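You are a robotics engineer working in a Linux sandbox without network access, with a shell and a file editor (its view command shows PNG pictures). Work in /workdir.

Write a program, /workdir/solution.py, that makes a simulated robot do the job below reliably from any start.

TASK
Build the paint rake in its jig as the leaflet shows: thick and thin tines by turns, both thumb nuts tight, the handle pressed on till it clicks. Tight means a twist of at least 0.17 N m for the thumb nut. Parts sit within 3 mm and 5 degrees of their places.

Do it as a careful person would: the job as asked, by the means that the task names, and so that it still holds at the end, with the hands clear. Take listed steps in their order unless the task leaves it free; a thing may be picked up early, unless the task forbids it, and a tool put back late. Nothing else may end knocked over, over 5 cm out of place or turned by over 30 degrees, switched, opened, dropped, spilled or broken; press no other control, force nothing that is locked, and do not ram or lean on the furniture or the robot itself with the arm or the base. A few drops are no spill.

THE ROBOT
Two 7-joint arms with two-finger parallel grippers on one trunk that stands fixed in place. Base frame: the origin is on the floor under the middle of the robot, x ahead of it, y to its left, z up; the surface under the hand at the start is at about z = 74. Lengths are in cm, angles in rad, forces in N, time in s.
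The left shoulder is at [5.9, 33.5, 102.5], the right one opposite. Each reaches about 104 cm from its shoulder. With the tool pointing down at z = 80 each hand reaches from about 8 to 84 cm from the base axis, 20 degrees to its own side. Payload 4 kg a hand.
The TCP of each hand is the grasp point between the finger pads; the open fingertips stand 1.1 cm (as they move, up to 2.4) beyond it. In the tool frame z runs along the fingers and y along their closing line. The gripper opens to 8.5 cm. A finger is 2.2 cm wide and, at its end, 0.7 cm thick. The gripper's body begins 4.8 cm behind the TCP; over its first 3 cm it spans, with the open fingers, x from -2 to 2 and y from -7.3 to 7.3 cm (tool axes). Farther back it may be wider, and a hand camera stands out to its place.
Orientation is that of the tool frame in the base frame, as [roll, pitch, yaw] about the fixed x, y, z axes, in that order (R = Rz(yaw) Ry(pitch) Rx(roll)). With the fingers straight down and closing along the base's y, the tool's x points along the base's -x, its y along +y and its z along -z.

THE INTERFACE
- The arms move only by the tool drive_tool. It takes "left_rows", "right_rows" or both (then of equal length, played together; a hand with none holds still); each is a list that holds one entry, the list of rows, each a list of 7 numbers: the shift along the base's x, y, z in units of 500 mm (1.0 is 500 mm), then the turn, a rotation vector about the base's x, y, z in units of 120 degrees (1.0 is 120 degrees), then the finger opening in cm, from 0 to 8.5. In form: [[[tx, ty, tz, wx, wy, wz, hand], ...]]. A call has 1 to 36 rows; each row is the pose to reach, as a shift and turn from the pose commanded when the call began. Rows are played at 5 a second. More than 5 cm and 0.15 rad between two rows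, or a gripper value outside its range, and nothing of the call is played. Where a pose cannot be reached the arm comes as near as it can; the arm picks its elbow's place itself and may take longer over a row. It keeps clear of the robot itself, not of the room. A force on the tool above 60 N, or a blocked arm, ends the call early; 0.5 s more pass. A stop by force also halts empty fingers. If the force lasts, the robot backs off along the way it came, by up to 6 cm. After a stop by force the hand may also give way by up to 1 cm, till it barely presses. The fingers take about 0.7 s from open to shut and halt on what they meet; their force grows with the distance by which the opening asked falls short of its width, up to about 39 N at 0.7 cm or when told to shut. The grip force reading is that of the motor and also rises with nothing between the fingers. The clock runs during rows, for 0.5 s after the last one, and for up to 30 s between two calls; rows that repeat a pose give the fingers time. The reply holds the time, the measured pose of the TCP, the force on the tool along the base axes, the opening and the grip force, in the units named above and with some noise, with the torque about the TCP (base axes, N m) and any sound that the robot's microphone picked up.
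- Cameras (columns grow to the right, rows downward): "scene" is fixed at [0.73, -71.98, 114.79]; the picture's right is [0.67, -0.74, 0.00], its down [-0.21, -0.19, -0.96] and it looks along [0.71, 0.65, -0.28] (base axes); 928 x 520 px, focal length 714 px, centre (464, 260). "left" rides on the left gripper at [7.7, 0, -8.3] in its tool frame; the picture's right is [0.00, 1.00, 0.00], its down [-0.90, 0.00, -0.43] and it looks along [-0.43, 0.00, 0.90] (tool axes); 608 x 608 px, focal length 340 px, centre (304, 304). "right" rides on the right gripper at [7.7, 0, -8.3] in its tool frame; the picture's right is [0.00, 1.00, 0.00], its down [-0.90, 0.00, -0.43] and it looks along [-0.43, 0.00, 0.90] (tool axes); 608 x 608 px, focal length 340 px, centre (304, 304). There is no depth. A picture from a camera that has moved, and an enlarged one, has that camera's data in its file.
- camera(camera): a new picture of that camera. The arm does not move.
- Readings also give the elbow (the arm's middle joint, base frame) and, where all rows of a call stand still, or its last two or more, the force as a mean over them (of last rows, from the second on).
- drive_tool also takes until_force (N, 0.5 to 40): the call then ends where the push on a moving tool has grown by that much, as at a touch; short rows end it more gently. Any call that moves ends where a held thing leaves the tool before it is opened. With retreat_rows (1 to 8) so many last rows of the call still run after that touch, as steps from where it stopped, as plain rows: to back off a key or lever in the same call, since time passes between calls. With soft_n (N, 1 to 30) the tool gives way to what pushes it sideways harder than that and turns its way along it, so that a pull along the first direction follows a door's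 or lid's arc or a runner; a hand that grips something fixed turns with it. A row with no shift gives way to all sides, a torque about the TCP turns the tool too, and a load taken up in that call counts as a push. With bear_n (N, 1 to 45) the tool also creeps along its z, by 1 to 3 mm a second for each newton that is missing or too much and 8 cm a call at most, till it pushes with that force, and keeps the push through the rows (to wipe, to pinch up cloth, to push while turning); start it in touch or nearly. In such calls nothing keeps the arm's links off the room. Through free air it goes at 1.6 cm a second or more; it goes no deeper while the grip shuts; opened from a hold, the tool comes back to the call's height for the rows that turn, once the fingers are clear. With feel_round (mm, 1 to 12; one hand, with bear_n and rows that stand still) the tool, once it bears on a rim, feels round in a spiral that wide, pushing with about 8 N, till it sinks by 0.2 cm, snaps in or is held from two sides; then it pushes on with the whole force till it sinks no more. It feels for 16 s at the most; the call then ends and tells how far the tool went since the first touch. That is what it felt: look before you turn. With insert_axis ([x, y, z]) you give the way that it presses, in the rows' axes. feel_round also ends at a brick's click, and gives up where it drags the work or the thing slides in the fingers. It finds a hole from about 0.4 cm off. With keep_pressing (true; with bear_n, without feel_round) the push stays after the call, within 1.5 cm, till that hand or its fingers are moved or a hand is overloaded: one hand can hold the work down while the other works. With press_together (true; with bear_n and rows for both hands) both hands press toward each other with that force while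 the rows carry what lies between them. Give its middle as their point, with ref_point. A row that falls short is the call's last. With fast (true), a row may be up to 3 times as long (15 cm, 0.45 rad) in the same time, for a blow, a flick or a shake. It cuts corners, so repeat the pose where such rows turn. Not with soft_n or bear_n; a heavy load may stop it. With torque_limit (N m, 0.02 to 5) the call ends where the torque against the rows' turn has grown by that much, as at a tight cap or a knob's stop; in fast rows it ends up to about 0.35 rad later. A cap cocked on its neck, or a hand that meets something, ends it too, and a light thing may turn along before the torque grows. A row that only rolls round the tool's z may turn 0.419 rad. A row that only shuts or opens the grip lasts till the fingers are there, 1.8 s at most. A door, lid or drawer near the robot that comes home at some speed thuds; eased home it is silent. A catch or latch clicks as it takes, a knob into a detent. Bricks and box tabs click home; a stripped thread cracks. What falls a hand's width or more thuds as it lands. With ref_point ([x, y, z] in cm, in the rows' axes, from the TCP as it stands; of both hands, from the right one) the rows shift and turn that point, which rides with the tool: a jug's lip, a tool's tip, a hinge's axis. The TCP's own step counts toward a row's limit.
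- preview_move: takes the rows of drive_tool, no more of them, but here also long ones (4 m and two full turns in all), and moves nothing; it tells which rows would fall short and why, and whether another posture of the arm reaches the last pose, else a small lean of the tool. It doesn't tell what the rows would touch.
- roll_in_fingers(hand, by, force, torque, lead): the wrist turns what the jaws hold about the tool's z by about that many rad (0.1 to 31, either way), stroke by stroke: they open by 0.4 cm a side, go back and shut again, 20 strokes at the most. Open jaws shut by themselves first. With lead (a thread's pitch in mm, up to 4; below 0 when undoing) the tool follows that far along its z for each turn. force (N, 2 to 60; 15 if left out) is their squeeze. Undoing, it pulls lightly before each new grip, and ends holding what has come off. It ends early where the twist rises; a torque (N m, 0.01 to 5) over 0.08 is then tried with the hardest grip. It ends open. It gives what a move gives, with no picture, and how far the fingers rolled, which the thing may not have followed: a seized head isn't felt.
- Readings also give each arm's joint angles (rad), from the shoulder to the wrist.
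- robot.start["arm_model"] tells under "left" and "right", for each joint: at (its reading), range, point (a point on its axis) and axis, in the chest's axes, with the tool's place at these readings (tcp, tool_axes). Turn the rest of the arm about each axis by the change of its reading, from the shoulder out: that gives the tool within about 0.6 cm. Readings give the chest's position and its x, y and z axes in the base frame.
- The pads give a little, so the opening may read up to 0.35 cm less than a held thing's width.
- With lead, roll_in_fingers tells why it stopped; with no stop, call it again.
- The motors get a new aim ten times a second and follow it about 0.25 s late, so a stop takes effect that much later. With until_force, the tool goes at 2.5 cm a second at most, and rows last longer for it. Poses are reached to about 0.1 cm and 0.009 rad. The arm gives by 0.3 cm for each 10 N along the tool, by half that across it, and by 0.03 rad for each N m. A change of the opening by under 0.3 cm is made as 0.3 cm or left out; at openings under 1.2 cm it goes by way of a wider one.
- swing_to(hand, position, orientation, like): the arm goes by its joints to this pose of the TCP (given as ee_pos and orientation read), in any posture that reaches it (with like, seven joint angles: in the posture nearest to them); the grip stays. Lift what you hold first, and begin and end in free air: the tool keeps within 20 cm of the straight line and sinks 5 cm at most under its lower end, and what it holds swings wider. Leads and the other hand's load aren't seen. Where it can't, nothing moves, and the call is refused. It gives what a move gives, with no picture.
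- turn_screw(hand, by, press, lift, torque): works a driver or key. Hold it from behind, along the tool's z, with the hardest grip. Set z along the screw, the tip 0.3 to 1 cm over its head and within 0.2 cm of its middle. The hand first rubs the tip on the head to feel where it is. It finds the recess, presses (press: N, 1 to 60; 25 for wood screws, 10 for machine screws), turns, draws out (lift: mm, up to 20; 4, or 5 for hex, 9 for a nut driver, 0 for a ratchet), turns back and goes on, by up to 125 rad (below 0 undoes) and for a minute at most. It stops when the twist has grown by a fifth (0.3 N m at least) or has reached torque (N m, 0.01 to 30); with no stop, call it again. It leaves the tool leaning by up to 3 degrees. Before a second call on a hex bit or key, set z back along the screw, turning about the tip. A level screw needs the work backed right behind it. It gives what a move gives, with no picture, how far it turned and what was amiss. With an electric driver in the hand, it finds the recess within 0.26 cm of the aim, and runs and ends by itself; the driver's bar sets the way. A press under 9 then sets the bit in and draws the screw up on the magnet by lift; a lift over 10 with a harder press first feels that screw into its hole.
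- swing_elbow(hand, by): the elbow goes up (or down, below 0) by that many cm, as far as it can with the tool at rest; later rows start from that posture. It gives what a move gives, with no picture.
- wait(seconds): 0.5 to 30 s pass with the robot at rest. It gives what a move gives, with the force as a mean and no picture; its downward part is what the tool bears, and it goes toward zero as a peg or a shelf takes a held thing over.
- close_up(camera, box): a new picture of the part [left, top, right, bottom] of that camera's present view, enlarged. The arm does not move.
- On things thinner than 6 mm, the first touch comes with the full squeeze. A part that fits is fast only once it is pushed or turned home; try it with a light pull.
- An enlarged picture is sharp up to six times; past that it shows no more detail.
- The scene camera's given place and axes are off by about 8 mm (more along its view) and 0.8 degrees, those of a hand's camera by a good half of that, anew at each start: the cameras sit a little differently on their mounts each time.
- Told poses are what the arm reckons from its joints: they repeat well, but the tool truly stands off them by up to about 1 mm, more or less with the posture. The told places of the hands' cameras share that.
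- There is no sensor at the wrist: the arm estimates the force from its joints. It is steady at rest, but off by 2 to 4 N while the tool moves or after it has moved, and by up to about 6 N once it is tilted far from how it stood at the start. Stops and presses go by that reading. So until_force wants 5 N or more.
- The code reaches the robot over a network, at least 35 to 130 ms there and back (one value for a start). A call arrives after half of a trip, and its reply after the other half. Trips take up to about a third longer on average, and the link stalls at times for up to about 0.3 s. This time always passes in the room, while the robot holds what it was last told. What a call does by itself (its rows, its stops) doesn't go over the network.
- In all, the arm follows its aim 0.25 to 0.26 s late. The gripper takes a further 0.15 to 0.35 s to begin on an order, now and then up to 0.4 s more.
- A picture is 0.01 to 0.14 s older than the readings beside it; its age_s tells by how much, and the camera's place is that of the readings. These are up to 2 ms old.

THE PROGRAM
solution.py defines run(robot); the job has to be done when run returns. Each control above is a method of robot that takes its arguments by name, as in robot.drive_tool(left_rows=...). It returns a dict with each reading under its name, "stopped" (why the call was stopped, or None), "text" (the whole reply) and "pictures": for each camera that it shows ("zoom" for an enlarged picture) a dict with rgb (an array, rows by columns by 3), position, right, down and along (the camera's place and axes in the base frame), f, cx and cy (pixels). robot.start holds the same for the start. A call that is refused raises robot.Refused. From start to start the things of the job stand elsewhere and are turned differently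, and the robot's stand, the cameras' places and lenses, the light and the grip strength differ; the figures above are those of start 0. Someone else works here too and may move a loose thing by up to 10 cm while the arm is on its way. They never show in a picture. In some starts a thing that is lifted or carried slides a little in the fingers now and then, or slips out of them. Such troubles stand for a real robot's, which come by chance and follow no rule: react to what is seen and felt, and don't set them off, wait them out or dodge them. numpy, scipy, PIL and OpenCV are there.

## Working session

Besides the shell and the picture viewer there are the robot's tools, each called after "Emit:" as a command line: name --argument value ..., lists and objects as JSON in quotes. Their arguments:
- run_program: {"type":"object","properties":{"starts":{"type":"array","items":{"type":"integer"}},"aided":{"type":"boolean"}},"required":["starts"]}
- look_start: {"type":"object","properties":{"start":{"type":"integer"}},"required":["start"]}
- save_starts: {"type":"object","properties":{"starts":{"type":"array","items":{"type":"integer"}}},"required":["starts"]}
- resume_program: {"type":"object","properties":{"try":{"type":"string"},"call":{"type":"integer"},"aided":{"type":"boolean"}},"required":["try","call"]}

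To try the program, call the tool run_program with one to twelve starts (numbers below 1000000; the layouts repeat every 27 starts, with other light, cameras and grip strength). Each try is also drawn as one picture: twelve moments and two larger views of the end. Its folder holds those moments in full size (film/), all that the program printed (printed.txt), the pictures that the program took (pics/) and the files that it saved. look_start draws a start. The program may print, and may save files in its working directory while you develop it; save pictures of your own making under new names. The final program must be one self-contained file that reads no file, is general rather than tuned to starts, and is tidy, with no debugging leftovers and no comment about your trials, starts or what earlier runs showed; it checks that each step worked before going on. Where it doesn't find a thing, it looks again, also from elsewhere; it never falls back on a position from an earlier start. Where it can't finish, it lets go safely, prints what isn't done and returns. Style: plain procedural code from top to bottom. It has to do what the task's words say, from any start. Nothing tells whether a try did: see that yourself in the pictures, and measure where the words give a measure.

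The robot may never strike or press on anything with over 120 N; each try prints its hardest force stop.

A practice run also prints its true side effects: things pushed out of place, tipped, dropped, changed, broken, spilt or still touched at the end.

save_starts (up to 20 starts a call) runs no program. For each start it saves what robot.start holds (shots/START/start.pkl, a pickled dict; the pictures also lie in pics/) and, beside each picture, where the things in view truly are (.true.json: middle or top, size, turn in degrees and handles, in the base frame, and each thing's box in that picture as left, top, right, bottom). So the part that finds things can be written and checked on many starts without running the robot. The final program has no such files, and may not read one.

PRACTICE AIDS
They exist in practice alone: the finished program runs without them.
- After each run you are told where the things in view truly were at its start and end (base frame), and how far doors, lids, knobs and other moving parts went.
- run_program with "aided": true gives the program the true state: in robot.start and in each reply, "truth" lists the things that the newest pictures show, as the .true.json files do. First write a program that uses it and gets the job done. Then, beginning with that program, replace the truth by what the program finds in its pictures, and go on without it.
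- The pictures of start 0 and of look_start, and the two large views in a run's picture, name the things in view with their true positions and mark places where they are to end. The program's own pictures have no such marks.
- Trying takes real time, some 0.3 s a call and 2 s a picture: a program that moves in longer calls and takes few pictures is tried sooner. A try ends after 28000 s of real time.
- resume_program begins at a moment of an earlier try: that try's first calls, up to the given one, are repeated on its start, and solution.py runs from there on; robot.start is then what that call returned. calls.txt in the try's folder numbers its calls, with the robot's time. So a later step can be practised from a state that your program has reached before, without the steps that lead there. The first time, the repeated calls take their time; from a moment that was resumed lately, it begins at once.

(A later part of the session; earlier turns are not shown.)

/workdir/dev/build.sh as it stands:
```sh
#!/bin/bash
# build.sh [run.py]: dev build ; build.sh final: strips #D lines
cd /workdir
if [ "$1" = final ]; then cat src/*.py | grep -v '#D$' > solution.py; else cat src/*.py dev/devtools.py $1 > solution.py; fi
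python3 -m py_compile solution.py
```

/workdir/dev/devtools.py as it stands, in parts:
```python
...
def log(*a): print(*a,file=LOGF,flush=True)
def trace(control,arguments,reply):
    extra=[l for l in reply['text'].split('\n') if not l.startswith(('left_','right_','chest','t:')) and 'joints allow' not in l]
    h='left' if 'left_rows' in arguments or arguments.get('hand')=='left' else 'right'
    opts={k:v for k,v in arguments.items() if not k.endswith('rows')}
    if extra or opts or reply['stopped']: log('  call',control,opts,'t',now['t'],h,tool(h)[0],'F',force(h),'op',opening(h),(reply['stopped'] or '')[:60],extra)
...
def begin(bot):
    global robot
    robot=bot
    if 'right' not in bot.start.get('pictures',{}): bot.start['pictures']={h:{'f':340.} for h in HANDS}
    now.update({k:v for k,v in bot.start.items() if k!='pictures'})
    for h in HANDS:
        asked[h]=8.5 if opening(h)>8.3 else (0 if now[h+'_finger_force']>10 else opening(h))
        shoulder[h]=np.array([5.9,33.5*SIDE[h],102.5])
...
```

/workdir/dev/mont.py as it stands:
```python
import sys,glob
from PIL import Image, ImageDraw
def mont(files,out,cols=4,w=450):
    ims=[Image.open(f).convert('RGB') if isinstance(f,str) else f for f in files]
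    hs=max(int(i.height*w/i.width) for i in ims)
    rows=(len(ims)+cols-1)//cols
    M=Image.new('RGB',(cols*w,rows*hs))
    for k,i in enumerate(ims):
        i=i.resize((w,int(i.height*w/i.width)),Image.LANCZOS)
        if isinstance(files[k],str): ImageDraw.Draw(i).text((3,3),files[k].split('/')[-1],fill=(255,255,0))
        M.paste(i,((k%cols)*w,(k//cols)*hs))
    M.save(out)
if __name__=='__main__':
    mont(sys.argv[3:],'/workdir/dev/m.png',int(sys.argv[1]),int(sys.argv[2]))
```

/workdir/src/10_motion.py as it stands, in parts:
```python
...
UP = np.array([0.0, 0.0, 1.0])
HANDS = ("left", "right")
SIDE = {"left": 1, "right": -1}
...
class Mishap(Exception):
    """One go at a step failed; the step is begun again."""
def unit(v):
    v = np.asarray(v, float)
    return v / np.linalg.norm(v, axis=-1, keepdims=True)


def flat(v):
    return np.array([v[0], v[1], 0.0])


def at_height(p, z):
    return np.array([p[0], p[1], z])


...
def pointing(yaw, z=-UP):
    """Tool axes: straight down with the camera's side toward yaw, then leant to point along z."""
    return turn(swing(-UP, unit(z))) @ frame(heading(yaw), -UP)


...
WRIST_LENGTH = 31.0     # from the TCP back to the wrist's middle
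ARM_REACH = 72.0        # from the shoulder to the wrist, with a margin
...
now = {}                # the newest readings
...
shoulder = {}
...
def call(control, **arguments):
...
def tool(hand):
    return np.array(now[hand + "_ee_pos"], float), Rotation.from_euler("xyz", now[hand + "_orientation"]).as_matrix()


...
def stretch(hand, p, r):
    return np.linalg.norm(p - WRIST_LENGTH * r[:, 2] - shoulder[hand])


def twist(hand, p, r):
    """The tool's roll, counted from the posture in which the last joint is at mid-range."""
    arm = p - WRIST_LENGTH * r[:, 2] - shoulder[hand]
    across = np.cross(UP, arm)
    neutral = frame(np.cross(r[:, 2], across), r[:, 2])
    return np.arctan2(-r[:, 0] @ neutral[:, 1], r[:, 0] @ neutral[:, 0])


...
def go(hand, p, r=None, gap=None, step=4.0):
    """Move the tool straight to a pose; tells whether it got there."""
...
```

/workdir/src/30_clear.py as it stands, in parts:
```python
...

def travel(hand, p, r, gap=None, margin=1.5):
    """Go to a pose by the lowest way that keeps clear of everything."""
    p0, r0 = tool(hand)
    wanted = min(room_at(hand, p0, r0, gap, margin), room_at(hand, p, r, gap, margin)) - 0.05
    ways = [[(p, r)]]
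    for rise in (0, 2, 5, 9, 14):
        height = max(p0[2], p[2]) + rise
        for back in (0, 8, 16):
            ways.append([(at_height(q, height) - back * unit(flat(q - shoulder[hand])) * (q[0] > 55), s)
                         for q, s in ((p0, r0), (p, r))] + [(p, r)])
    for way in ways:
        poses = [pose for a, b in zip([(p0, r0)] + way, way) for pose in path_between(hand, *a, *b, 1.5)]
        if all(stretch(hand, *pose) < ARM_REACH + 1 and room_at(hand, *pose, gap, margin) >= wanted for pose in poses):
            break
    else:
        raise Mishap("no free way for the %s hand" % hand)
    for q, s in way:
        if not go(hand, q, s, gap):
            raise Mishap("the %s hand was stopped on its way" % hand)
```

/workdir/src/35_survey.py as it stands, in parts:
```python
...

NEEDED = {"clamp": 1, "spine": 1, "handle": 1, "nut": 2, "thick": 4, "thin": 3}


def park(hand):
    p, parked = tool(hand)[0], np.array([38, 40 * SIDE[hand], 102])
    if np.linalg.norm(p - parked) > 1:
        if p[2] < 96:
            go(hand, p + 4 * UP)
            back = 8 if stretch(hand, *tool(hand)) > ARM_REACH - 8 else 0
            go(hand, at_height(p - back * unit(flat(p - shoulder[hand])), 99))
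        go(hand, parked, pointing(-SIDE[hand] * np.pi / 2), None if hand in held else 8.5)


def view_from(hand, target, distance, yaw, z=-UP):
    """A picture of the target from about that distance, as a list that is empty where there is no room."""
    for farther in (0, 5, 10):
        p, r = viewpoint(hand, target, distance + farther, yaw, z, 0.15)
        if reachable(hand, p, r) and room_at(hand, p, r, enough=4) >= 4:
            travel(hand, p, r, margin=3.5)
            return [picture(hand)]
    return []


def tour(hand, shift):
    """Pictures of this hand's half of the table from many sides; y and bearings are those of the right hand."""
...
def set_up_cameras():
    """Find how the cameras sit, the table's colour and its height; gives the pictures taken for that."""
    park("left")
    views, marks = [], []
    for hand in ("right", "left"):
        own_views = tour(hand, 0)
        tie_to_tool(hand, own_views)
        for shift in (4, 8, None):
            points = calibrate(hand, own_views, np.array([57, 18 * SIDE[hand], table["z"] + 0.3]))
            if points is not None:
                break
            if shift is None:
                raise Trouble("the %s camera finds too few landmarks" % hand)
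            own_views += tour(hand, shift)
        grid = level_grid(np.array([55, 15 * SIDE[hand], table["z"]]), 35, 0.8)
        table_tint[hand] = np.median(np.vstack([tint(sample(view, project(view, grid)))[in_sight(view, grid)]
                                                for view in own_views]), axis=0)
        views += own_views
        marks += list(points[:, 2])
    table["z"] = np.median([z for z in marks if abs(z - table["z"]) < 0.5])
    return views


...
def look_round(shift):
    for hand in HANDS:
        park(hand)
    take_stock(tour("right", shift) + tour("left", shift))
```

View /workdir/runs/024_start38/film.png

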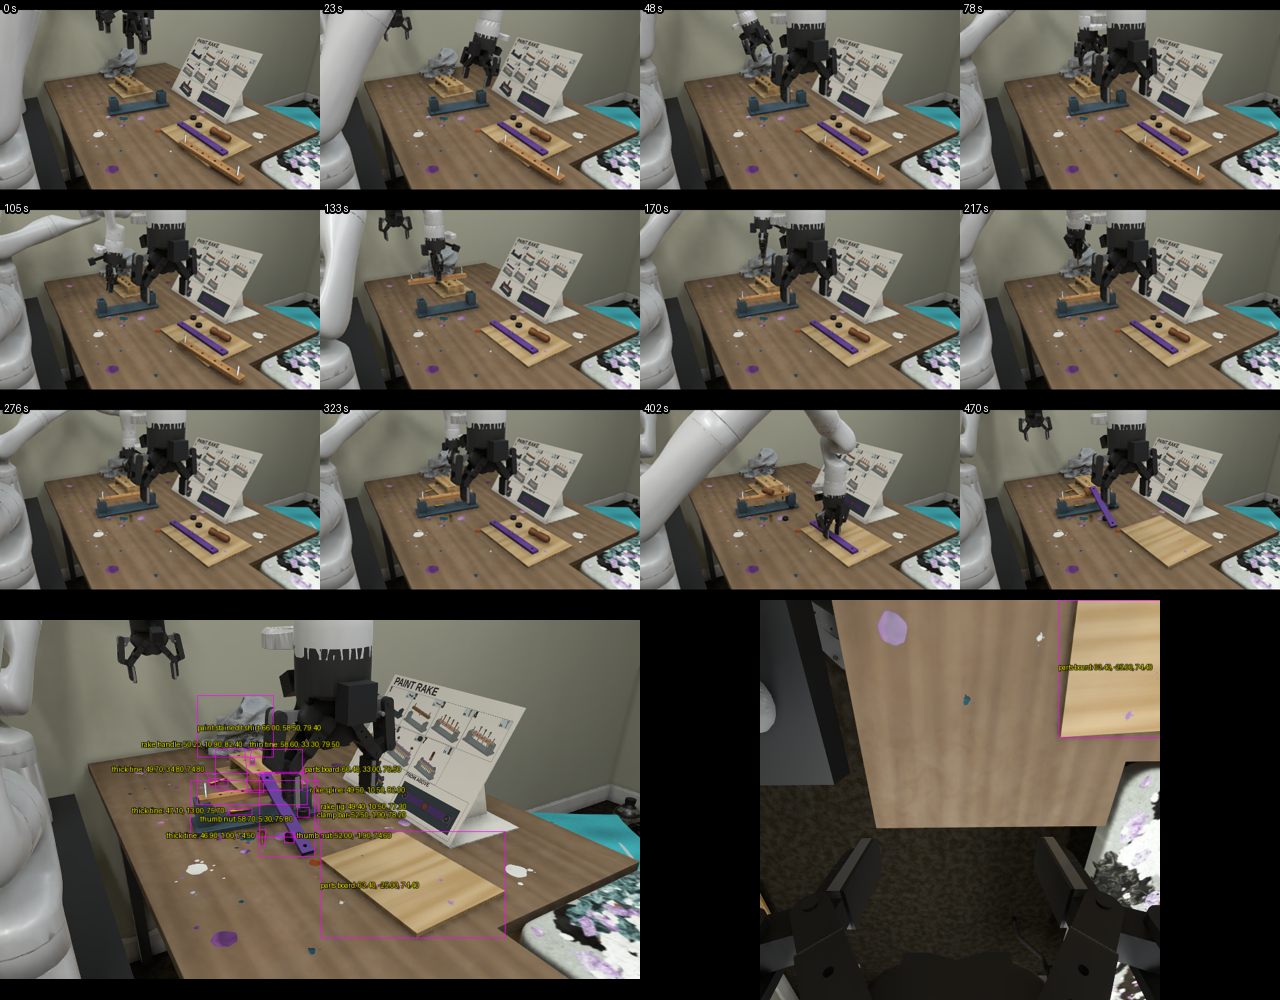

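```bash
cd /workdir && grep -n -m1 -B14 -A6 "hardest press" runs/024_start38/log.txt | cut -c1-600; sed -n 96p runs/024_start38/log.txt; cat runs/024_start38/calls.txt | sed -n 1,3p; ls runs/024_start38/film; grep -l "hardest press" runs/*/log.txt
```

```text
12-  stock rack [60.56 32.91 73.99] [-0.  0.  1.] yaw90 s0.80
13-  stock jig [54.47  9.55 74.1 ] [0.   0.01 1.  ] yaw171 s0.79
14-  stock clamp [ 61.7  -25.09  74.87] [-0. -0.  1.] yaw93 s0.77
15-  stock spine [ 55.85 -36.31  74.9 ] [-0.  0.  1.] yaw99 s0.84
16-  stock handle [ 67.2  -24.83  76.3 ] [ 0.15 -0.99 -0.02] yaw-16 s0.79
17-  stock nut [ 66.31 -18.44  74.89] [0.   0.01 1.  ] yaw-34 s0.80
18-  stock nut [ 68.2  -12.53  74.89] [-0.01 -0.    1.  ] yaw18 s0.79
19-  stock thick [57.55 35.16 79.08] [ 0. -0.  1.] yaw2 s0.87
20-  stock thick [57.55 39.57 79.07] [-0. -0.  1.] yaw2 s0.86
21-  stock thick [62.58 35.17 79.06] [-0. -0.  1.] yaw5 s0.85
22-  stock thick [57.54 26.32 79.17] [0. 0. 1.] yaw3 s0.85
23-  stock thin [62.56 39.55 79.03] [ 0. -0.  1.] yaw-5 s0.82
24-  stock thin [57.57 30.68 79.13] [ 0. -0.  1.] yaw3 s0.75
25-  stock thin [62.55 30.69 79.17] [ 0. -0.  1.] yaw-1 s0.72
26:  call drive_tool {} t 77.7 left [53.23 13.69 94.45] F [-1.2 -1.6 -1. ] op 8.52  ['the left upper arm leant on something, up to 35 N', 'hardest press of base, trunk or arm so far: 35 N']
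27-  call drive_tool {} t 80.7 left [50.85  8.22 94.51] F [-1.6 -1.4 -1.2] op 8.52  ['hardest press of base, trunk or arm so far: 35 N']
28-t81 jig jig p [54.45  9.56 74.06] d [-0.02  0.01 -0.04] rot [-0.09  0.02  0.06] s0.87 n428 #0
29-push left [-4.94  0.75  0.  ] [47.38 10.64 80.34] [-0.18  0.03 -0.98] 2.6
30-  call drive_tool {} t 85.5 left [48.32  9.95 87.98] F [-2.3 -1.8 -1.2] op 2.64  ['hardest press of base, trunk or arm so far: 35 N']
31-  call drive_tool {} t 88.4 left [47.32 10.59 85.36] F [-0.9 -3.1 -1.8] op 2.64  ['hardest press of base, trunk or arm so far: 35 N']
32-  call drive_tool {} t 89.2 left [47.4  10.57 84.36] F [-2.4 -0.3 -1.2] op 2.64  ['hardest press of base, trunk or arm so far: 35 N']
  call drive_tool {} t 166.3 left [51.8  17.   98.05] F [-1.9 -1.  -0.8] op 1.2 stopped in row 5 (left hand): the force on the tool passed i ['hardest press of base, trunk or arm so far: 62 N', 'stops so far: 2, the hardest at 60 N', 'stopped in row 5 (left hand): the force on the tool passed its limit at 60 N (the readings are from after the stop) (hand on the other arm); the commanded pose is now the measured one']
1 3.0 s drive_tool
2 5.0 s drive_tool
3 5.0 s camera
00_0s.png
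01_23s.png
02_48s.png
03_78s.png
04_105s.png
05_133s.png
06_170s.png
07_217s.png
08_276s.png
09_323s.png
10_402s.png
11_470s.png
runs/024_start38/log.txt
```

```bash
cd /workdir && grep -n "leant\|other arm\|stops so far: 1'" runs/024_start38/log.txt | cut -c1-420 | head -5; python3 dev/mont.py 2 640 runs/024_start38/film/03_78s.png runs/024_start38/film/04_105s.png runs/024_start38/film/06_170s.png runs/024_start38/film/05_133s.png; python3 - <<'EOF'
import pickle,numpy as np
np.set_printoptions(precision=2,suppress=True,linewidth=200)
for s in range(27):
    S=pickle.load(open(f'/workdir/shots/{s}/start.pkl','rb'))
    if s in (0,1,2,3,11): print(s,*[np.array(S[h+k]) for h in ('left','right') for k in ('_ee_pos','_elbow','_joint angles')])
M=S['arm_model']
for h in M:
    for k,v in M[h].items(): print(h,k,np.array(v,float).round(2).tolist())
EOF
```

```text
5:  call drive_tool {} t 60.0 left [ 38.04  39.64 102.02] F [-1.8 -0.1 -0.1] op 8.52  ['the left upper arm leant on something, up to 31 N']
26:  call drive_tool {} t 77.7 left [53.23 13.69 94.45] F [-1.2 -1.6 -1. ] op 8.52  ['the left upper arm leant on something, up to 35 N', 'hardest press of base, trunk or arm so far: 35 N']
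47:  call drive_tool {} t 117.2 left [ 38.06  39.73 102.32] F [-2.3 -1.1 -2.5] op 8.52  ['the left upper arm leant on something, up to 44 N', 'hardest press of base, trunk or arm so far: 44 N']
48:  call drive_tool {} t 120.1 right [ 55.82 -36.18  84.5 ] F [1.  0.4 0. ] op 4.25  ['the left upper arm leant on something, up to 56 N', 'hardest press of base, trunk or arm so far: 55 N']
50:  call drive_tool {} t 121.4 right [ 55.86 -36.27  80.45] F [ 0.3  0.9 -0.6] op 4.25  ['the left upper arm leant on something, up to 54 N', 'hardest press of base, trunk or arm so far: 55 N']
0 [ 50.6   19.8  102.49] [ 24.52  36.01 140.2 ] [-0.12  0.47 -0.65  1.42  0.28  1.35  2.61] [ 48.12 -25.29 103.43] [ 24.51 -45.7  138.09] [-0.56  0.57 -1.23  1.51  0.55  1.44  2.45]
1 [ 40.57  21.58 109.92] [ 19.69  45.11 140.4 ] [-0.66  0.46 -1.5   1.53  0.46  1.58  2.32] [ 42.61 -17.17 109.36] [ 17.4  -35.8  142.89] [-0.18  0.29 -0.8   1.45  0.21  1.49  2.52]
2 [50.36 20.51 99.36] [ 26.91  39.89 138.3 ] [-0.28  0.56 -0.91  1.5   0.45  1.3   2.47] [ 50.76 -19.55 101.47] [ 26.71 -38.91 138.61] [-0.24  0.55 -0.89  1.43  0.43  1.36  2.48]
3 [ 43.22  33.05 109.63] [ 21.    54.69 135.3 ] [ 2.14 -0.69  1.32  1.57  0.68  1.73  2.38] [ 44.6  -11.4  104.18] [ 21.5  -31.9  141.57] [ 0.12  0.39 -0.58  1.46  0.21  1.36  2.44]
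11 [ 53.05  24.55 100.5 ] [ 26.63  40.11 138.49] [-0.3   0.56 -0.79  1.41  0.4   1.34  2.63] [ 50.44 -20.29 100.24] [ 26.5 -39.4 138.7] [-0.27  0.55 -0.89  1.48  0.43  1.32  2.49]
left at [-0.16, 0.25, -0.69, 1.56, 0.16, 1.39, 2.6]
left range [[-3.05, 3.05], [-2.2, 2.2], [-3.05, 3.05], [0.03, 2.53], [-3.05, 3.05], [-2.04, 2.04], [-3.05, 3.05]]
left point [[6.0, 33.0, -12.84], [5.91, 33.53, 0.0], [10.9, 34.99, 20.4], [15.69, 35.26, 40.89], [33.01, 24.21, 37.34], [41.96, 18.86, 35.48], [41.95, 18.84, 18.74]]
left axis [[0.0, 0.0, -1.0], [-0.16, 0.99, 0.0], [0.24, 0.04, 0.97], [0.48, 0.86, -0.16], [0.85, -0.5, -0.18], [0.51, 0.86, 0.0], [0.0, -0.0, -1.0]]
left slides [0.0, 0.0, 0.0, 0.0, 0.0, 0.0, 0.0]
left tcp [41.96, 18.84, 4.53]
left tool_axes [[-1.0, -0.0, -0.0], [-0.0, 1.0, -0.0], [0.0, -0.0, -1.0]]
right at [-0.05, 0.57, -0.71, 1.36, 0.37, 1.35, 2.48]
right range [[-3.05, 3.05], [-2.2, 2.2], [-3.05, 3.05], [0.03, 2.53], [-3.05, 3.05], [-2.04, 2.04], [-3.05, 3.05]]
right point [[6.0, -33.0, -12.84], [5.97, -33.54, 0.0], [17.26, -34.74, 17.72], [28.25, -34.81, 35.67], [43.96, -21.78, 31.35], [52.09, -15.41, 29.03], [52.11, -15.32, 12.29]]
right axis [[0.0, 0.0, 1.0], [0.05, 1.0, 0.0], [-0.54, 0.03, -0.84], [-0.51, 0.78, 0.35], [-0.77, -0.6, 0.22], [-0.62, 0.79, 0.0], [-0.0, -0.0, 1.0]]
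right slides [0.0, 0.0, 0.0, 0.0, 0.0, 0.0, 0.0]
right tcp [52.13, -15.25, -1.92]
right tool_axes [[-1.0, 0.0, -0.0], [0.0, 1.0, 0.0], [0.0, 0.0, -1.0]]
```

View /workdir/dev/m.png

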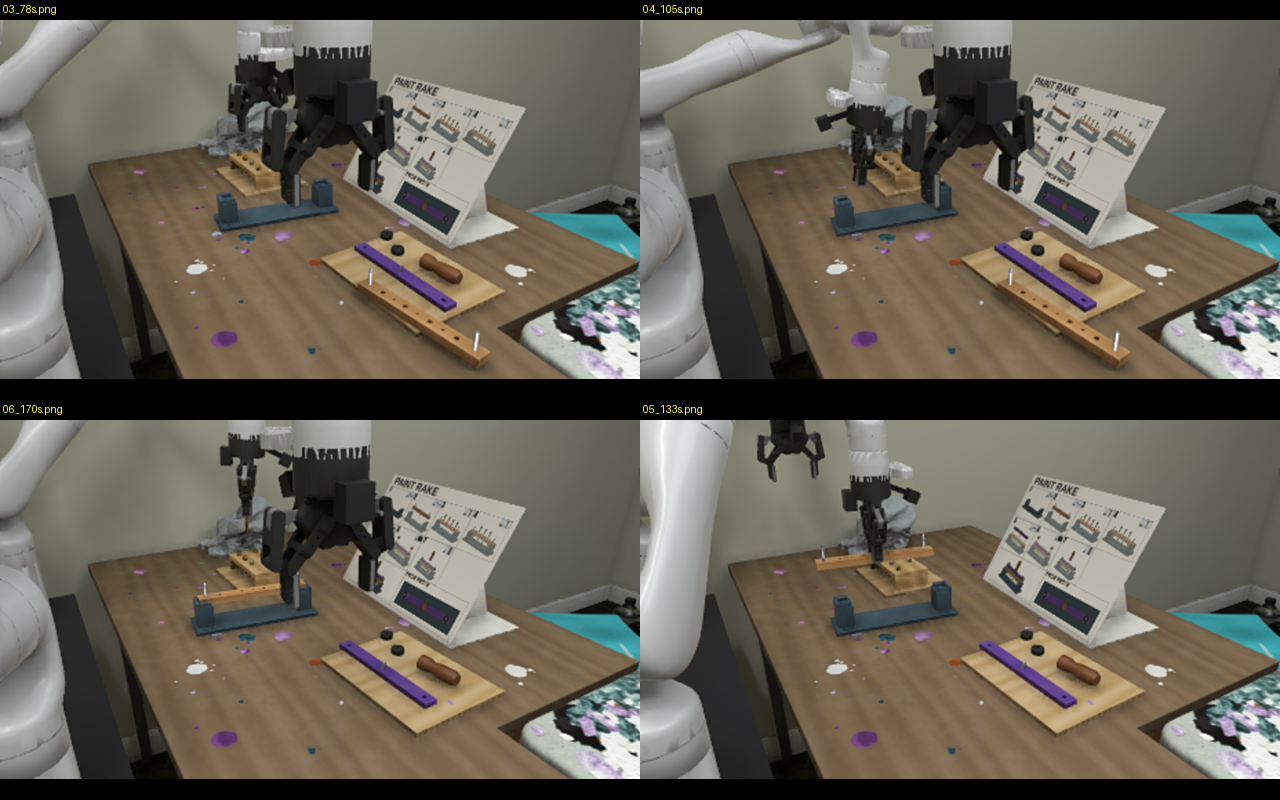

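```bash
cd /workdir && sed -n 47,82p runs/024_start38/log.txt | sed -e "s/'hardest press of base, trunk or arm so far: [0-9]* N'//" | cut -c1-330; python3 - <<'EOF'
import json
for s in (11,0):
  for t in json.load(open(f'/workdir/shots/{s}/pics/000_scene.true.json'))['things']:
    if 'tine' not in t['name']: print(s,t['name'],t.get('centre'),t.get('size'),t.get('top'))
EOF
```

```text
  call drive_tool {} t 117.2 left [ 38.06  39.73 102.32] F [-2.3 -1.1 -2.5] op 8.52  ['the left upper arm leant on something, up to 44 N', ]
  call drive_tool {} t 120.1 right [ 55.82 -36.18  84.5 ] F [1.  0.4 0. ] op 4.25  ['the left upper arm leant on something, up to 56 N', ]
t120 look spine p [ 55.83 -36.35  74.92] d [-0.02 -0.04  0.02] rot [ 0.04  0.03 -0.03] s0.89 n309 #2
  call drive_tool {} t 121.4 right [ 55.86 -36.27  80.45] F [ 0.3  0.9 -0.6] op 4.25  ['the left upper arm leant on something, up to 54 N', ]
t121 look spine p [ 55.83 -36.35  74.9 ] d [-0.    0.01 -0.02] rot [-0.03 -0.04  0.01] s0.90 n560 #3
  call drive_tool {} t 122.5 right [ 55.81 -36.33  80.34] F [ 0.1  0.6 -0.8] op 4.25  ['the left upper arm leant on something, up to 53 N', ]
  call drive_tool {} t 123.2 right [ 55.89 -36.39  79.49] F [ 0.   0.2 -0.2] op 4.25  ['the left upper arm leant on something, up to 53 N', ]
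  call drive_tool {} t 124.7 right [ 55.87 -36.32  79.42] F [0.2 0.7 0.3] op 4.25  ['the left upper arm leant on something, up to 53 N', ]
  call drive_tool {'until_force': 10} t 126.5 right [ 55.82 -36.36  77.35] F [0.3 0.7 0.6] op 4.25  ['the left upper arm leant on something, up to 53 N', ]
  call drive_tool {} t 127.9 right [ 55.83 -36.32  77.39] F [0.5 0.4 0. ] op 2.59  ['the left upper arm leant on something, up to 53 N', ]
  call drive_tool {} t 128.6 right [ 55.83 -36.32  77.39] F [0.2 0.3 0. ] op 2.59  ['the left upper arm leant on something, up to 53 N', ]
  call drive_tool {} t 129.6 right [ 55.79 -36.38  80.39] F [ 0.4  0.8 -1.4] op 2.59  ['the left upper arm leant on something, up to 53 N', ]
t130 hold spine p [ 55.79 -36.36  77.92] d [ 0.07 -0.    0.01] rot [-0.05  0.15 -0.1 ] s0.89 n180 #4
  call drive_tool {} t 133.1 right [45.08  8.14 91.75] F [ 0.6  0.1 -1. ] op 2.59  ['the left upper arm leant on something, up to 52 N', ]
t133 look jig p [49.37 10.52 74.05] d [-0.12  0.1  -0.  ] rot [ 0.13 -0.08 -0.16] s0.77 n46 #5
  call drive_tool {} t 134.4 right [50.91 13.22 85.6 ] F [ 0.9  0.8 -0.2] op 2.59  ['the left upper arm leant on something, up to 54 N', ]
t134 look jig p [49.37 10.53 74.02] d [-0.    0.01 -0.02] rot [-0.    0.06  0.04] s0.80 n106 #6
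  call drive_tool {} t 136.0 right [49.41 10.68 83.49] F [ 1.1  0.3 -0.3] op 2.59  ['the left upper arm leant on something, up to 59 N', ]
  call drive_tool {} t 136.9 right [49.35 10.59 83.61] F [ 0.2  0.5 -0.5] op 2.59  ['the left upper arm leant on something, up to 53 N', ]
t137 hold spine p [49.32 10.64 81.13] d [ 0.  0. -0.] rot [ 0.01  0.04 -0.  ] s0.89 n179 #7
  call drive_tool {} t 138.0 right [49.36 10.53 83.64] F [ 0.4  0.1 -0.6] op 2.59  ['the left upper arm leant on something, up to 53 N', ]
  call drive_tool {} t 138.8 right [49.37 10.52 83.63] F [ 0.2 -0.1 -0.7] op 2.59  ['the left upper arm leant on something, up to 53 N', ]
  call drive_tool {} t 139.6 right [49.36 10.52 83.62] F [ 0.4  0.  -0.5] op 2.59  ['the left upper arm leant on something, up to 52 N', ]
  call drive_tool {} t 140.3 right [49.33 10.64 83.52] F [ 0.4  0.2 -0.3] op 2.59  ['the left upper arm leant on something, up to 52 N', ]
  call drive_tool {} t 141.1 right [49.36 10.56 83.68] F [-0.1  0.4 -0.7] op 2.59  ['the left upper arm leant on something, up to 53 N', ]
settled 0.04
  call drive_tool {'until_force': 8} t 143.4 right [49.3  10.53 82.3 ] F [1.4 0.5 0.8] op 2.59  ['the left upper arm leant on something, up to 53 N', ]
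short -0.02 [-0.03  0.04  0.02] [1.4 0.5 0.8]
  call drive_tool {} t 144.6 right [49.27 10.59 82.15] F [0.7 0.5 0.2] op 3.55  ['the left upper arm leant on something, up to 52 N', ]
  call drive_tool {} t 145.7 right [49.29 10.53 86.26] F [-0.2  0.8 -0.5] op 3.55  ['the left upper arm leant on something, up to 53 N', ]
  call drive_tool {} t 146.8 right [43.34 11.39 87.3 ] F [ 0.6  0.7 -0.1] op 3.55  ['the left upper arm leant on something, up to 55 N', ]
t147 look spine p [49.34 10.52 79.78] d [-0.03 -0.04 -0.04] rot [ 0.1   0.15 -0.08] s0.90 n490 #8
  call drive_tool {} t 149.3 right [43.36 11.44 91.18] F [1.6 0.3 0.2] op 3.55  ['the left upper arm leant on something, up to 53 N', ]
  call drive_tool {} t 150.3 right [43.23 11.41 99.07] F [ 0.   1.3 -1.1] op 3.55  ['the left upper arm leant on something, up to 53 N', ]
  call drive_tool {} t 151.9 right [43.16 11.02 98.91] F [ 0.8  1.2 -0.6] op 8.52 stopped in row 2 (left hand): the arm was blocked (upper arm ['the left upper arm leant on something, up to 67 N', , 'stops so far: 1', 'stopped in row 2 (left hand): the arm was blocked (upper arm on something outside); the commanded pose is now t
  call drive_tool {} t 154.2 left [57.5  26.29 88.72] F [-2.3  1.  -1.7] op 2.83  [, 'stops so far: 1']
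11 rake jig [54.4, 9.7, 77.3] [27.0, 8.0, 6.6] None
11 rake spine [55.9, -36.3, 77.1] [23.6, 2.6, 4.5] None
11 clamp bar [61.7, -25.1, 76.1] [23.6, 2.6, 2.4] None
11 thumb nut [68.2, -12.5, 75.5] [2.5, 2.4, 1.2] None
11 thumb nut [66.3, -18.4, 75.5] [2.5, 2.4, 1.2] None
11 rake handle [67.8, -28.7, 76.3] [2.8, 2.8, 7.8] None
11 parts board [60.5, 33.0, 76.5] [22.0, 17.0, 5.1] None
11 parts board [63.4, -25.0, 74.4] [26.0, 20.0, 0.9] None
11 paint-stained t-shirt [66.0, 58.5, 79.4] None None
0 rake jig [60.5, 6.4, 77.3] [27.0, 8.0, 6.6] None
0 rake spine [53.3, -31.8, 77.1] [23.6, 2.6, 4.5] None
0 clamp bar [59.1, -32.2, 76.1] [23.6, 2.6, 2.4] None
0 thumb nut [69.7, -20.4, 75.5] [2.5, 2.4, 1.2] None
0 thumb nut [71.7, -26.3, 75.2] [2.5, 2.4, 1.2] None
0 rake handle [65.2, -41.7, 76.3] [2.8, 2.8, 7.8] None
0 parts board [60.5, 28.0, 76.5] [22.0, 17.0, 5.1] None
0 parts board [60.8, -32.3, 74.4] [26.0, 20.0, 0.9] None
0 paint-stained t-shirt [66.0, 53.5, 79.4] None None
```

```bash
cd /workdir && python3 - <<'EOF'
s=open('dev/devtools.py').read()
s=s.replace('''def trace(control,arguments,reply):
''','''ELB=open('elbow.txt','w')
def swivel(h):
    p,r=tool(h); n=unit(p-31*r[:,2]-shoulder[h]); e=np.array(now[h+'_elbow'])-shoulder[h]; up=UP-n*n[2]
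    return np.degrees(np.arctan2(SIDE[h]*np.cross(e,up)@n,e@up))
def trace(control,arguments,reply):
    h='left' if 'left_rows' in arguments or arguments.get('hand')=='left' else 'right'
    print(control[:5],'%.0f'%now['t'],h,tool(h)[0].round(0),'z',tool(h)[1][:,2].round(1),'elbow',np.round(now[h+'_elbow']),'sw %.0f'%swivel(h),'tw %.2f'%twist(h,*tool(h)),np.array(now[h+'_joint angles']).round(1),file=ELB,flush=True)
''').replace("'joints allow' not in l]","'joints allow' not in l and 'so far' not in l]")
open('dev/devtools.py','w').write(s)
EOF
cat > dev/r2.py <<'EOF'
def run(bot):
    begin(bot); park('left')
    global picture
    picture=lambda h:None
    for k in range(2):
        for h in ('right','left'): tour(h,0)
EOF
dev/build.sh dev/r2.py
```

```text
(no output)
```

Emit:
run_program --starts '[38]' --aided true

```text
start 38: the program ran to its end; ended at 108 s after 41 calls; force stops 0; side effects: none; picture: runs/025_start38/film.png
truly, at the start (base frame, cm): rake jig middle [54.4, 9.7, 77.3], turned -9.0 degrees; rake spine middle [55.9, -36.3, 77.1], turned 99.0 degrees; thick tine middle [57.5, 26.4, 77.6], turned -90.0 degrees; thin tine middle [62.5, 39.6, 77.6], turned -90.0 degrees; thick tine middle [57.5, 39.6, 77.6], turned -90.0 degrees; thin tine middle [62.5, 30.8, 77.6], turned -90.0 degrees; thick tine middle [62.5, 35.2, 77.6], turned -90.0 degrees; thin tine middle [57.5, 30.8, 77.6], turned -90.0 degrees; thick tine middle [57.5, 35.2, 77.6], turned -90.0 degrees; clamp bar middle [61.7, -25.1, 76.1], turned -87.0 degrees; thumb nut middle [68.2, -12.5, 75.5], turned 139.0 degrees; thumb nut middle [66.3, -18.4, 75.5], turned 108.0 degrees; rake handle middle [67.8, -28.7, 76.3], turned -81.0 degrees; parts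 board middle [60.5, 33.0, 76.5], turned -90.0 degrees; parts board middle [63.4, -25.0, 74.4], turned -87.0 degrees
truly, at the end (base frame, cm): rake jig middle [54.4, 9.7, 77.3], turned -9.0 degrees; rake spine middle [55.9, -36.3, 77.1], turned 99.0 degrees; thick tine middle [57.5, 26.4, 77.6], turned -90.0 degrees; thin tine middle [62.5, 39.6, 77.6], turned -90.0 degrees; thick tine middle [57.5, 39.6, 77.6], turned -90.0 degrees; thin tine middle [62.5, 30.8, 77.6], turned -90.0 degrees; thick tine middle [62.5, 35.2, 77.6], turned -90.0 degrees; thin tine middle [57.5, 30.8, 77.6], turned -90.0 degrees; thick tine middle [57.5, 35.2, 77.6], turned -90.0 degrees; clamp bar middle [61.7, -25.1, 76.1], turned -87.0 degrees; thumb nut middle [68.2, -12.5, 75.5], turned 139.0 degrees; thumb nut middle [66.3, -18.4, 75.5], turned 108.0 degrees; rake handle middle [67.8, -28.7, 76.3], turned -81.0 degrees; parts board middle [60.5, 33.0, 76.5], turned -90.0 degrees; parts board middle [63.4, -25.0, 74.4], turned -87.0 degrees; paint-stained t-shirt middle [66.0, 58.5, 79.4], its own corners (two of the hem, then the upper outer ends) [[68.1, 67.9, 74.2], [67.7, 64.2, 74.1], [58.2, 68.3, 76.1], [64.4, 68.0, 74.2]], the middle of its top edge [66.2, 53.6, 83.9], 12% lying open
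```

```bash
cd /workdir && cat runs/025_start38/elbow.txt
```

```text
drive 3 left [ 38.  40. 102.] z [-0.  0. -1.] elbow [ 10.  51. 140.] sw 37 tw -1.76 [ 1.7 -0.5  1.5  1.9  0.5  1.3  1.2]
drive 5 right [ 64. -31. 101.] z [-0.  0. -1.] elbow [ 33. -38. 134.] sw 18 tw 2.41 [-0.2  0.7 -0.4  1.   0.3  1.5  2.3]
drive 7 right [ 52. -17.  95.] z [ 0. -0. -1.] elbow [ 26. -30. 139.] sw 8 tw 1.22 [ 0.2  0.5 -0.2  1.5  0.1  1.1  1.1]
drive 9 right [ 52. -14. 101.] z [ 0.2  0.3 -0.9] elbow [ 19. -33. 142.] sw 6 tw 0.78 [ 0.   0.3 -0.2  1.7 -0.2  0.9  0.9]
drive 12 right [ 55. -26. 100.] z [ 0.4  0.  -0.9] elbow [ 16. -31. 143.] sw -1 tw -0.18 [ 0.3  0.2  0.1  1.8  0.1  0.7 -0.2]
drive 14 right [ 54. -19.  93.] z [-0. -0. -1.] elbow [ 26. -24. 138.] sw -9 tw -1.34 [ 0.5  0.6  0.3  1.5 -0.2  1.1 -1.2]
drive 17 right [ 52. -17.  97.] z [ 0.3  0.2 -0.9] elbow [ 16. -26. 143.] sw -8 tw -2.22 [ 0.6  0.3  0.4  1.9 -0.4  0.7 -1.9]
drive 20 right [ 54. -23.  96.] z [ 0.1 -0.4 -0.9] elbow [ 23. -20. 139.] sw -9 tw -1.00 [ 0.7  0.5  0.3  1.5  0.3  1.1 -1. ]
drive 23 right [ 50. -14.  95.] z [-0.2  0.  -1. ] elbow [ 30. -27. 136.] sw 4 tw 0.02 [ 0.3  0.6 -0.1  1.3 -0.1  1.4  0. ]
drive 27 right [ 56. -19.  98.] z [ 0.4 -0.2 -0.9] elbow [ 22. -29. 141.] sw 7 tw 1.47 [ 0.3  0.4 -0.2  1.7  0.6  0.9  1.1]
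drive 29 right [ 38. -40. 102.] z [ 0.  0. -1.] elbow [  9. -35. 144.] sw 1 tw 1.77 [-0.3  0.1 -0.1  1.9  0.   1.2  1.8]
drive 31 left [ 64.  32. 101.] z [-0. -0. -1.] elbow [ 37.  47. 127.] sw 61 tw -2.41 [ 2.7 -1.   1.8  1.   0.9  1.7  1.9]
drive 33 left [52. 17. 95.] z [ 0.  0. -1.] elbow [ 33.  41. 134.] sw 42 tw -1.23 [ 2.8 -0.7  2.   1.5  0.7  1.3  0.7]
drive 35 left [ 52.  14. 101.] z [ 0.2 -0.3 -0.9] elbow [ 25.  45. 138.] sw 37 tw -0.77 [ 2.5 -0.6  1.9  1.7  0.5  1.   0.3]
drive 38 left [ 55.  26. 100.] z [ 0.4 -0.  -0.9] elbow [ 18.  38. 143.] sw 14 tw 0.18 [ 2.6 -0.3  2.3  1.8  0.5  0.8 -0.5]
drive 40 left [54. 19. 93.] z [-0.  0. -1.] elbow [ 31.  37. 136.] sw 27 tw 1.33 [ 2.9 -0.7  2.3  1.5  0.5  1.2 -1.7]
drive 43 left [52. 17. 97.] z [ 0.3 -0.2 -0.9] elbow [ 20.  37. 142.] sw 15 tw 2.22 [ 2.8 -0.4  2.4  1.9  0.3  0.7 -2.5]
drive 46 left [54. 23. 96.] z [ 0.1  0.4 -0.9] elbow [ 32.  35. 136.] sw 32 tw 0.99 [ 3.  -0.7  2.2  1.5  0.9  1.4 -1.5]
drive 49 left [50. 14. 95.] z [-0.2 -0.  -1. ] elbow [ 39.  41. 127.] sw 57 tw -0.02 [ 2.9 -1.   1.9  1.3  0.7  1.6 -0.6]
drive 53 left [56. 19. 98.] z [ 0.4  0.2 -0.9] elbow [ 36.  43. 130.] sw 59 tw -1.48 [ 2.8 -0.9  1.6  1.7  1.3  1.5  0.6]
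drive 55 left [ 38.  40. 102.] z [ 0. -0. -1.] elbow [ 18.  64. 128.] sw 76 tw -1.77 [ 1.9 -0.9  1.1  1.9  0.8  1.7  0.7]
drive 57 right [ 64. -31. 101.] z [-0. -0. -1.] elbow [ 33. -36. 135.] sw 14 tw 2.41 [-0.1  0.7 -0.3  1.   0.2  1.5  2.3]
drive 59 right [ 52. -17.  95.] z [ 0. -0. -1.] elbow [ 26. -28. 139.] sw 5 tw 1.22 [ 0.3  0.5 -0.1  1.5  0.1  1.1  1.2]
drive 61 right [ 52. -14. 101.] z [ 0.2  0.3 -0.9] elbow [ 19. -32. 142.] sw 3 tw 0.77 [ 0.1  0.3 -0.1  1.7 -0.3  0.9  0.9]
drive 64 right [ 55. -26. 100.] z [ 0.4  0.  -0.9] elbow [ 16. -30. 143.] sw -3 tw -0.17 [ 0.3  0.2  0.2  1.8  0.   0.7 -0.2]
drive 67 right [ 54. -19.  93.] z [-0.  0. -1.] elbow [ 26. -22. 138.] sw -13 tw -1.35 [ 0.5  0.6  0.4  1.5 -0.2  1.1 -1.1]
drive 69 right [ 52. -17.  97.] z [ 0.3  0.2 -0.9] elbow [ 16. -25. 142.] sw -11 tw -2.21 [ 0.7  0.3  0.6  1.9 -0.4  0.7 -1.8]
drive 73 right [ 54. -23.  96.] z [ 0.1 -0.4 -0.9] elbow [ 23. -19. 138.] sw -14 tw -1.00 [ 0.7  0.5  0.4  1.5  0.2  1.1 -1. ]
drive 76 right [ 50. -14.  95.] z [-0.2  0.  -1. ] elbow [ 30. -25. 136.] sw -0 tw 0.02 [ 0.3  0.6  0.   1.3 -0.1  1.4  0.1]
drive 79 right [ 56. -19.  98.] z [ 0.3 -0.2 -0.9] elbow [ 22. -28. 141.] sw 5 tw 1.48 [ 0.4  0.4 -0.2  1.7  0.5  0.9  1.1]
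drive 81 right [ 38. -40. 102.] z [ 0.  0. -1.] elbow [  9. -34. 144.] sw 0 tw 1.77 [-0.3  0.1 -0.   1.9 -0.   1.2  1.8]
drive 83 left [ 64.  32. 101.] z [-0. -0. -1.] elbow [ 40.  49. 120.] sw 88 tw -2.41 [ 2.7 -1.1  1.4  1.   1.3  1.9  1.8]
drive 85 left [52. 17. 95.] z [ 0.  0. -1.] elbow [ 37.  45. 128.] sw 60 tw -1.22 [ 2.7 -0.9  1.7  1.5  0.9  1.5  0.5]
drive 87 left [ 52.  14. 101.] z [ 0.2 -0.3 -0.9] elbow [ 30.  50. 132.] sw 57 tw -0.78 [ 2.5 -0.8  1.6  1.7  0.8  1.1  0.1]
drive 90 left [ 55.  26. 100.] z [ 0.4  0.  -0.9] elbow [ 20.  44. 140.] sw 29 tw 0.19 [ 2.4 -0.5  1.9  1.8  0.8  0.9 -0.8]
drive 93 left [54. 19. 93.] z [-0. -0. -1.] elbow [ 32.  38. 135.] sw 29 tw 1.34 [ 2.9 -0.7  2.3  1.5  0.5  1.2 -1.7]
drive 95 left [52. 17. 97.] z [ 0.3 -0.2 -0.9] elbow [ 20.  37. 142.] sw 15 tw 2.22 [ 2.8 -0.4  2.3  1.9  0.3  0.7 -2.5]
drive 98 left [54. 23. 96.] z [ 0.1  0.4 -0.9] elbow [ 32.  35. 135.] sw 34 tw 1.00 [ 3.  -0.7  2.2  1.5  0.9  1.5 -1.5]
drive 101 left [50. 14. 95.] z [-0.2 -0.  -1. ] elbow [ 39.  41. 127.] sw 59 tw -0.02 [ 2.9 -1.   1.8  1.3  0.7  1.6 -0.6]
drive 105 left [56. 19. 98.] z [ 0.4  0.2 -0.9] elbow [ 37.  43. 129.] sw 61 tw -1.48 [ 2.8 -0.9  1.6  1.7  1.3  1.6  0.6]
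drive 108 left [ 39.  39. 102.] z [ 0.  0. -1.] elbow [ 17.  63. 130.] sw 71 tw -1.77 [ 1.9 -0.9  1.2  1.9  0.8  1.6  0.8]
```

```bash
cd /workdir && python3 - <<'EOF'
def sub(f,a,b,n=1):
    s=open(f).read(); assert a in s,(f,a); open(f,'w').write(s.replace(a,b) if n==0 else s.replace(a,b,n))
s=open('src/35_survey.py').read()
i=s.index('def park'); j=s.index('def view_from')
s=s[:i]+'''def unwind(hand, p, r):
    """Where the shoulder has wound itself up, swing to a pose in the easy posture."""
    if np.abs(now[hand + "_joint angles"])[[0, 2]].max() > 1.4:
        try:
            call("swing_to", hand=hand, position=p.tolist(), like=EASY_JOINTS,
                 orientation=Rotation.from_matrix(r).as_euler("xyz").tolist())
        except Mishap as mishap:
            print("The %s arm keeps its posture: %s" % (hand, mishap))


def park(hand):
    """Take a hand up and out of the way."""
    p, parked, r = tool(hand)[0], np.array([42, 40 * SIDE[hand], 102]), pointing(-SIDE[hand] * np.pi / 2)
    if np.linalg.norm(p - parked) < 1:
        return
    if p[2] < 96:
        go(hand, p + 4 * UP)
        back = 8 if stretch(hand, *tool(hand)) > ARM_REACH - 8 else 0
        go(hand, at_height(p - back * unit(flat(p - shoulder[hand])), 99))
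    unwind(hand, parked, r)
    if not go(hand, parked, r, None if hand in held else 8.5):
        raise Mishap("the %s hand was stopped on its way" % hand)
    unwind(hand, parked, r)


'''+s[j:]
s=s.replace('''"thin": 3}
''','''"thin": 3}
EASY_JOINTS = [-0.3, 0.3, -0.1, 1.7, 0.0, 1.2, 1.8]
''',1)
s=s.replace('''    park("left")
    views, marks''','''    for hand in HANDS:
        park(hand)
    views, marks''')
open('src/35_survey.py','w').write(s)
sub('src/30_clear.py','''def travel(hand''','''def raise_elbow(hand):
    """Keep the elbow up, where it is clear of the walls."""
    p, r = tool(hand)
    along = unit(p - WRIST_LENGTH * r[:, 2] - shoulder[hand])
    out = np.array(now[hand + "_elbow"]) - shoulder[hand]
    out -= along * (out @ along)
    sunk = np.linalg.norm(out) * np.hypot(*along[:2]) - out[2]
    if sunk > 5:
        call("swing_elbow", hand=hand, by=float(sunk - 1))


def travel(hand''')
sub('src/30_clear.py','''    for q, s in way:
        if not go''','''    for q, s in way:
        if np.linalg.norm(q - tool(hand)[0]) > 8:
            raise_elbow(hand)
        if not go''')
EOF
cat > dev/r2.py <<'EOF'
def run(bot):
    begin(bot); print(now['left_joint angles'],now['right_joint angles'])
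    for h in HANDS: park(h)
    global picture
    picture=lambda h:None
    for h in ('right','left'): tour(h,0)
EOF
dev/build.sh dev/r2.py
```

```text
(no output)
```

Emit:
run_program --starts '[38,3]' --aided true

```text
start 38: the program ran to its end; ended at 63 s after 23 calls; force stops 0; side effects: none; picture: runs/026_start38/film.png
truly, at the start (base frame, cm): rake jig middle [54.4, 9.7, 77.3], turned -9.0 degrees; rake spine middle [55.9, -36.3, 77.1], turned 99.0 degrees; thick tine middle [57.5, 26.4, 77.6], turned -90.0 degrees; thin tine middle [62.5, 39.6, 77.6], turned -90.0 degrees; thick tine middle [57.5, 39.6, 77.6], turned -90.0 degrees; thin tine middle [62.5, 30.8, 77.6], turned -90.0 degrees; thick tine middle [62.5, 35.2, 77.6], turned -90.0 degrees; thin tine middle [57.5, 30.8, 77.6], turned -90.0 degrees; thick tine middle [57.5, 35.2, 77.6], turned -90.0 degrees; clamp bar middle [61.7, -25.1, 76.1], turned -87.0 degrees; thumb nut middle [68.2, -12.5, 75.5], turned 139.0 degrees; thumb nut middle [66.3, -18.4, 75.5], turned 108.0 degrees; rake handle middle [67.8, -28.7, 76.3], turned -81.0 degrees; parts board middle [60.5, 33.0, 76.5], turned -90.0 degrees; parts board middle [63.4, -25.0, 74.4], turned -87.0 degrees
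truly, at the end (base frame, cm): rake jig middle [54.4, 9.7, 77.3], turned -9.0 degrees; rake spine middle [55.9, -36.3, 77.1], turned 99.0 degrees; thick tine middle [57.5, 26.4, 77.6], turned -90.0 degrees; thin tine middle [62.5, 39.6, 77.6], turned -90.0 degrees; thick tine middle [57.5, 39.6, 77.6], turned -90.0 degrees; thin tine middle [62.5, 30.8, 77.6], turned -90.0 degrees; thick tine middle [62.5, 35.2, 77.6], turned -90.0 degrees; thin tine middle [57.5, 30.8, 77.6], turned -90.0 degrees; thick tine middle [57.5, 35.2, 77.6], turned -90.0 degrees; clamp bar middle [61.7, -25.1, 76.1], turned -87.0 degrees; thumb nut middle [68.2, -12.5, 75.5], turned 139.0 degrees; thumb nut middle [66.3, -18.4, 75.5], turned 108.0 degrees; rake handle middle [67.8, -28.7, 76.3], turned -81.0 degrees; parts board middle [60.5, 33.0, 76.5], turned -90.0 degrees; parts board middle [63.4, -25.0, 74.4], turned -87.0 degrees; paint-stained t-shirt middle [66.0, 58.5, 79.4], its own corners (two of the hem, then the upper outer ends) [[68.1, 67.9, 74.2], [67.7, 64.2, 74.1], [58.2, 68.3, 76.1], [64.4, 68.0, 74.2]], the middle of its top edge [66.2, 53.6, 83.9], 12% lying open
[2.424, -0.784, 1.424, 1.506, 0.784, 1.719, 2.231] [0.009, 0.356, -0.668, 1.449, 0.22, 1.414, 2.459]

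start 3: the program ran to its end; ended at 65 s after 23 calls; force stops 0; side effects: none; picture: runs/026_start3/film.png
truly, at the start (base frame, cm): rake jig middle [63.9, 13.5, 77.3], turned 143.0 degrees; rake spine middle [58.7, -22.4, 77.1], turned -89.0 degrees; thick tine middle [62.5, 31.4, 77.6], turned -90.0 degrees; thin tine middle [67.5, 44.6, 77.6], turned -90.0 degrees; thick tine middle [62.5, 44.6, 77.6], turned -90.0 degrees; thin tine middle [67.5, 35.8, 77.6], turned -90.0 degrees; thick tine middle [67.5, 40.2, 77.6], turned -90.0 degrees; thin tine middle [62.5, 35.8, 77.6], turned -90.0 degrees; thick tine middle [62.5, 40.2, 77.6], turned -90.0 degrees; clamp bar middle [65.6, -20.7, 76.1], turned -95.0 degrees; thumb nut middle [71.9, -8.9, 75.5], turned 9.0 degrees; thumb nut middle [71.1, -16.8, 75.5], turned -99.0 degrees; rake handle middle [81.2, -29.9, 75.4], turned 147.0 degrees; parts board middle [67.3, -20.8, 74.4], turned -95.0 degrees; parts board middle [65.5, 38.0, 76.5], turned -90.0 degrees
truly, at the end (base frame, cm): rake jig middle [63.9, 13.5, 77.3], turned 143.0 degrees; rake spine middle [58.7, -22.4, 77.1], turned -89.0 degrees; thick tine middle [62.5, 31.4, 77.6], turned -90.0 degrees; thin tine middle [67.5, 44.6, 77.6], turned -90.0 degrees; thick tine middle [62.5, 44.6, 77.6], turned -90.0 degrees; thin tine middle [67.5, 35.8, 77.6], turned -90.0 degrees; thick tine middle [67.5, 40.2, 77.6], turned -90.0 degrees; thin tine middle [62.5, 35.8, 77.6], turned -90.0 degrees; thick tine middle [62.5, 40.2, 77.6], turned -90.0 degrees; clamp bar middle [65.6, -20.7, 76.1], turned -95.0 degrees; thumb nut middle [71.9, -8.9, 75.5], turned 9.0 degrees; thumb nut middle [71.1, -16.8, 75.5], turned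 -99.0 degrees; rake handle middle [81.2, -29.9, 75.4], turned 147.0 degrees; parts board middle [65.5, 38.0, 76.5], turned -90.0 degrees; parts board middle [67.3, -20.8, 74.4], turned -95.0 degrees; paint-stained t-shirt middle [71.0, 63.5, 79.4], its own corners (two of the hem, then the upper outer ends) [[73.1, 72.9, 74.2], [72.7, 69.2, 74.1], [63.2, 73.4, 76.1], [69.4, 73.0, 74.2]], the middle of its top edge [71.1, 58.6, 83.9], 12% lying open
[2.138, -0.693, 1.325, 1.571, 0.679, 1.726, 2.381] [0.115, 0.387, -0.579, 1.457, 0.213, 1.358, 2.435]
```

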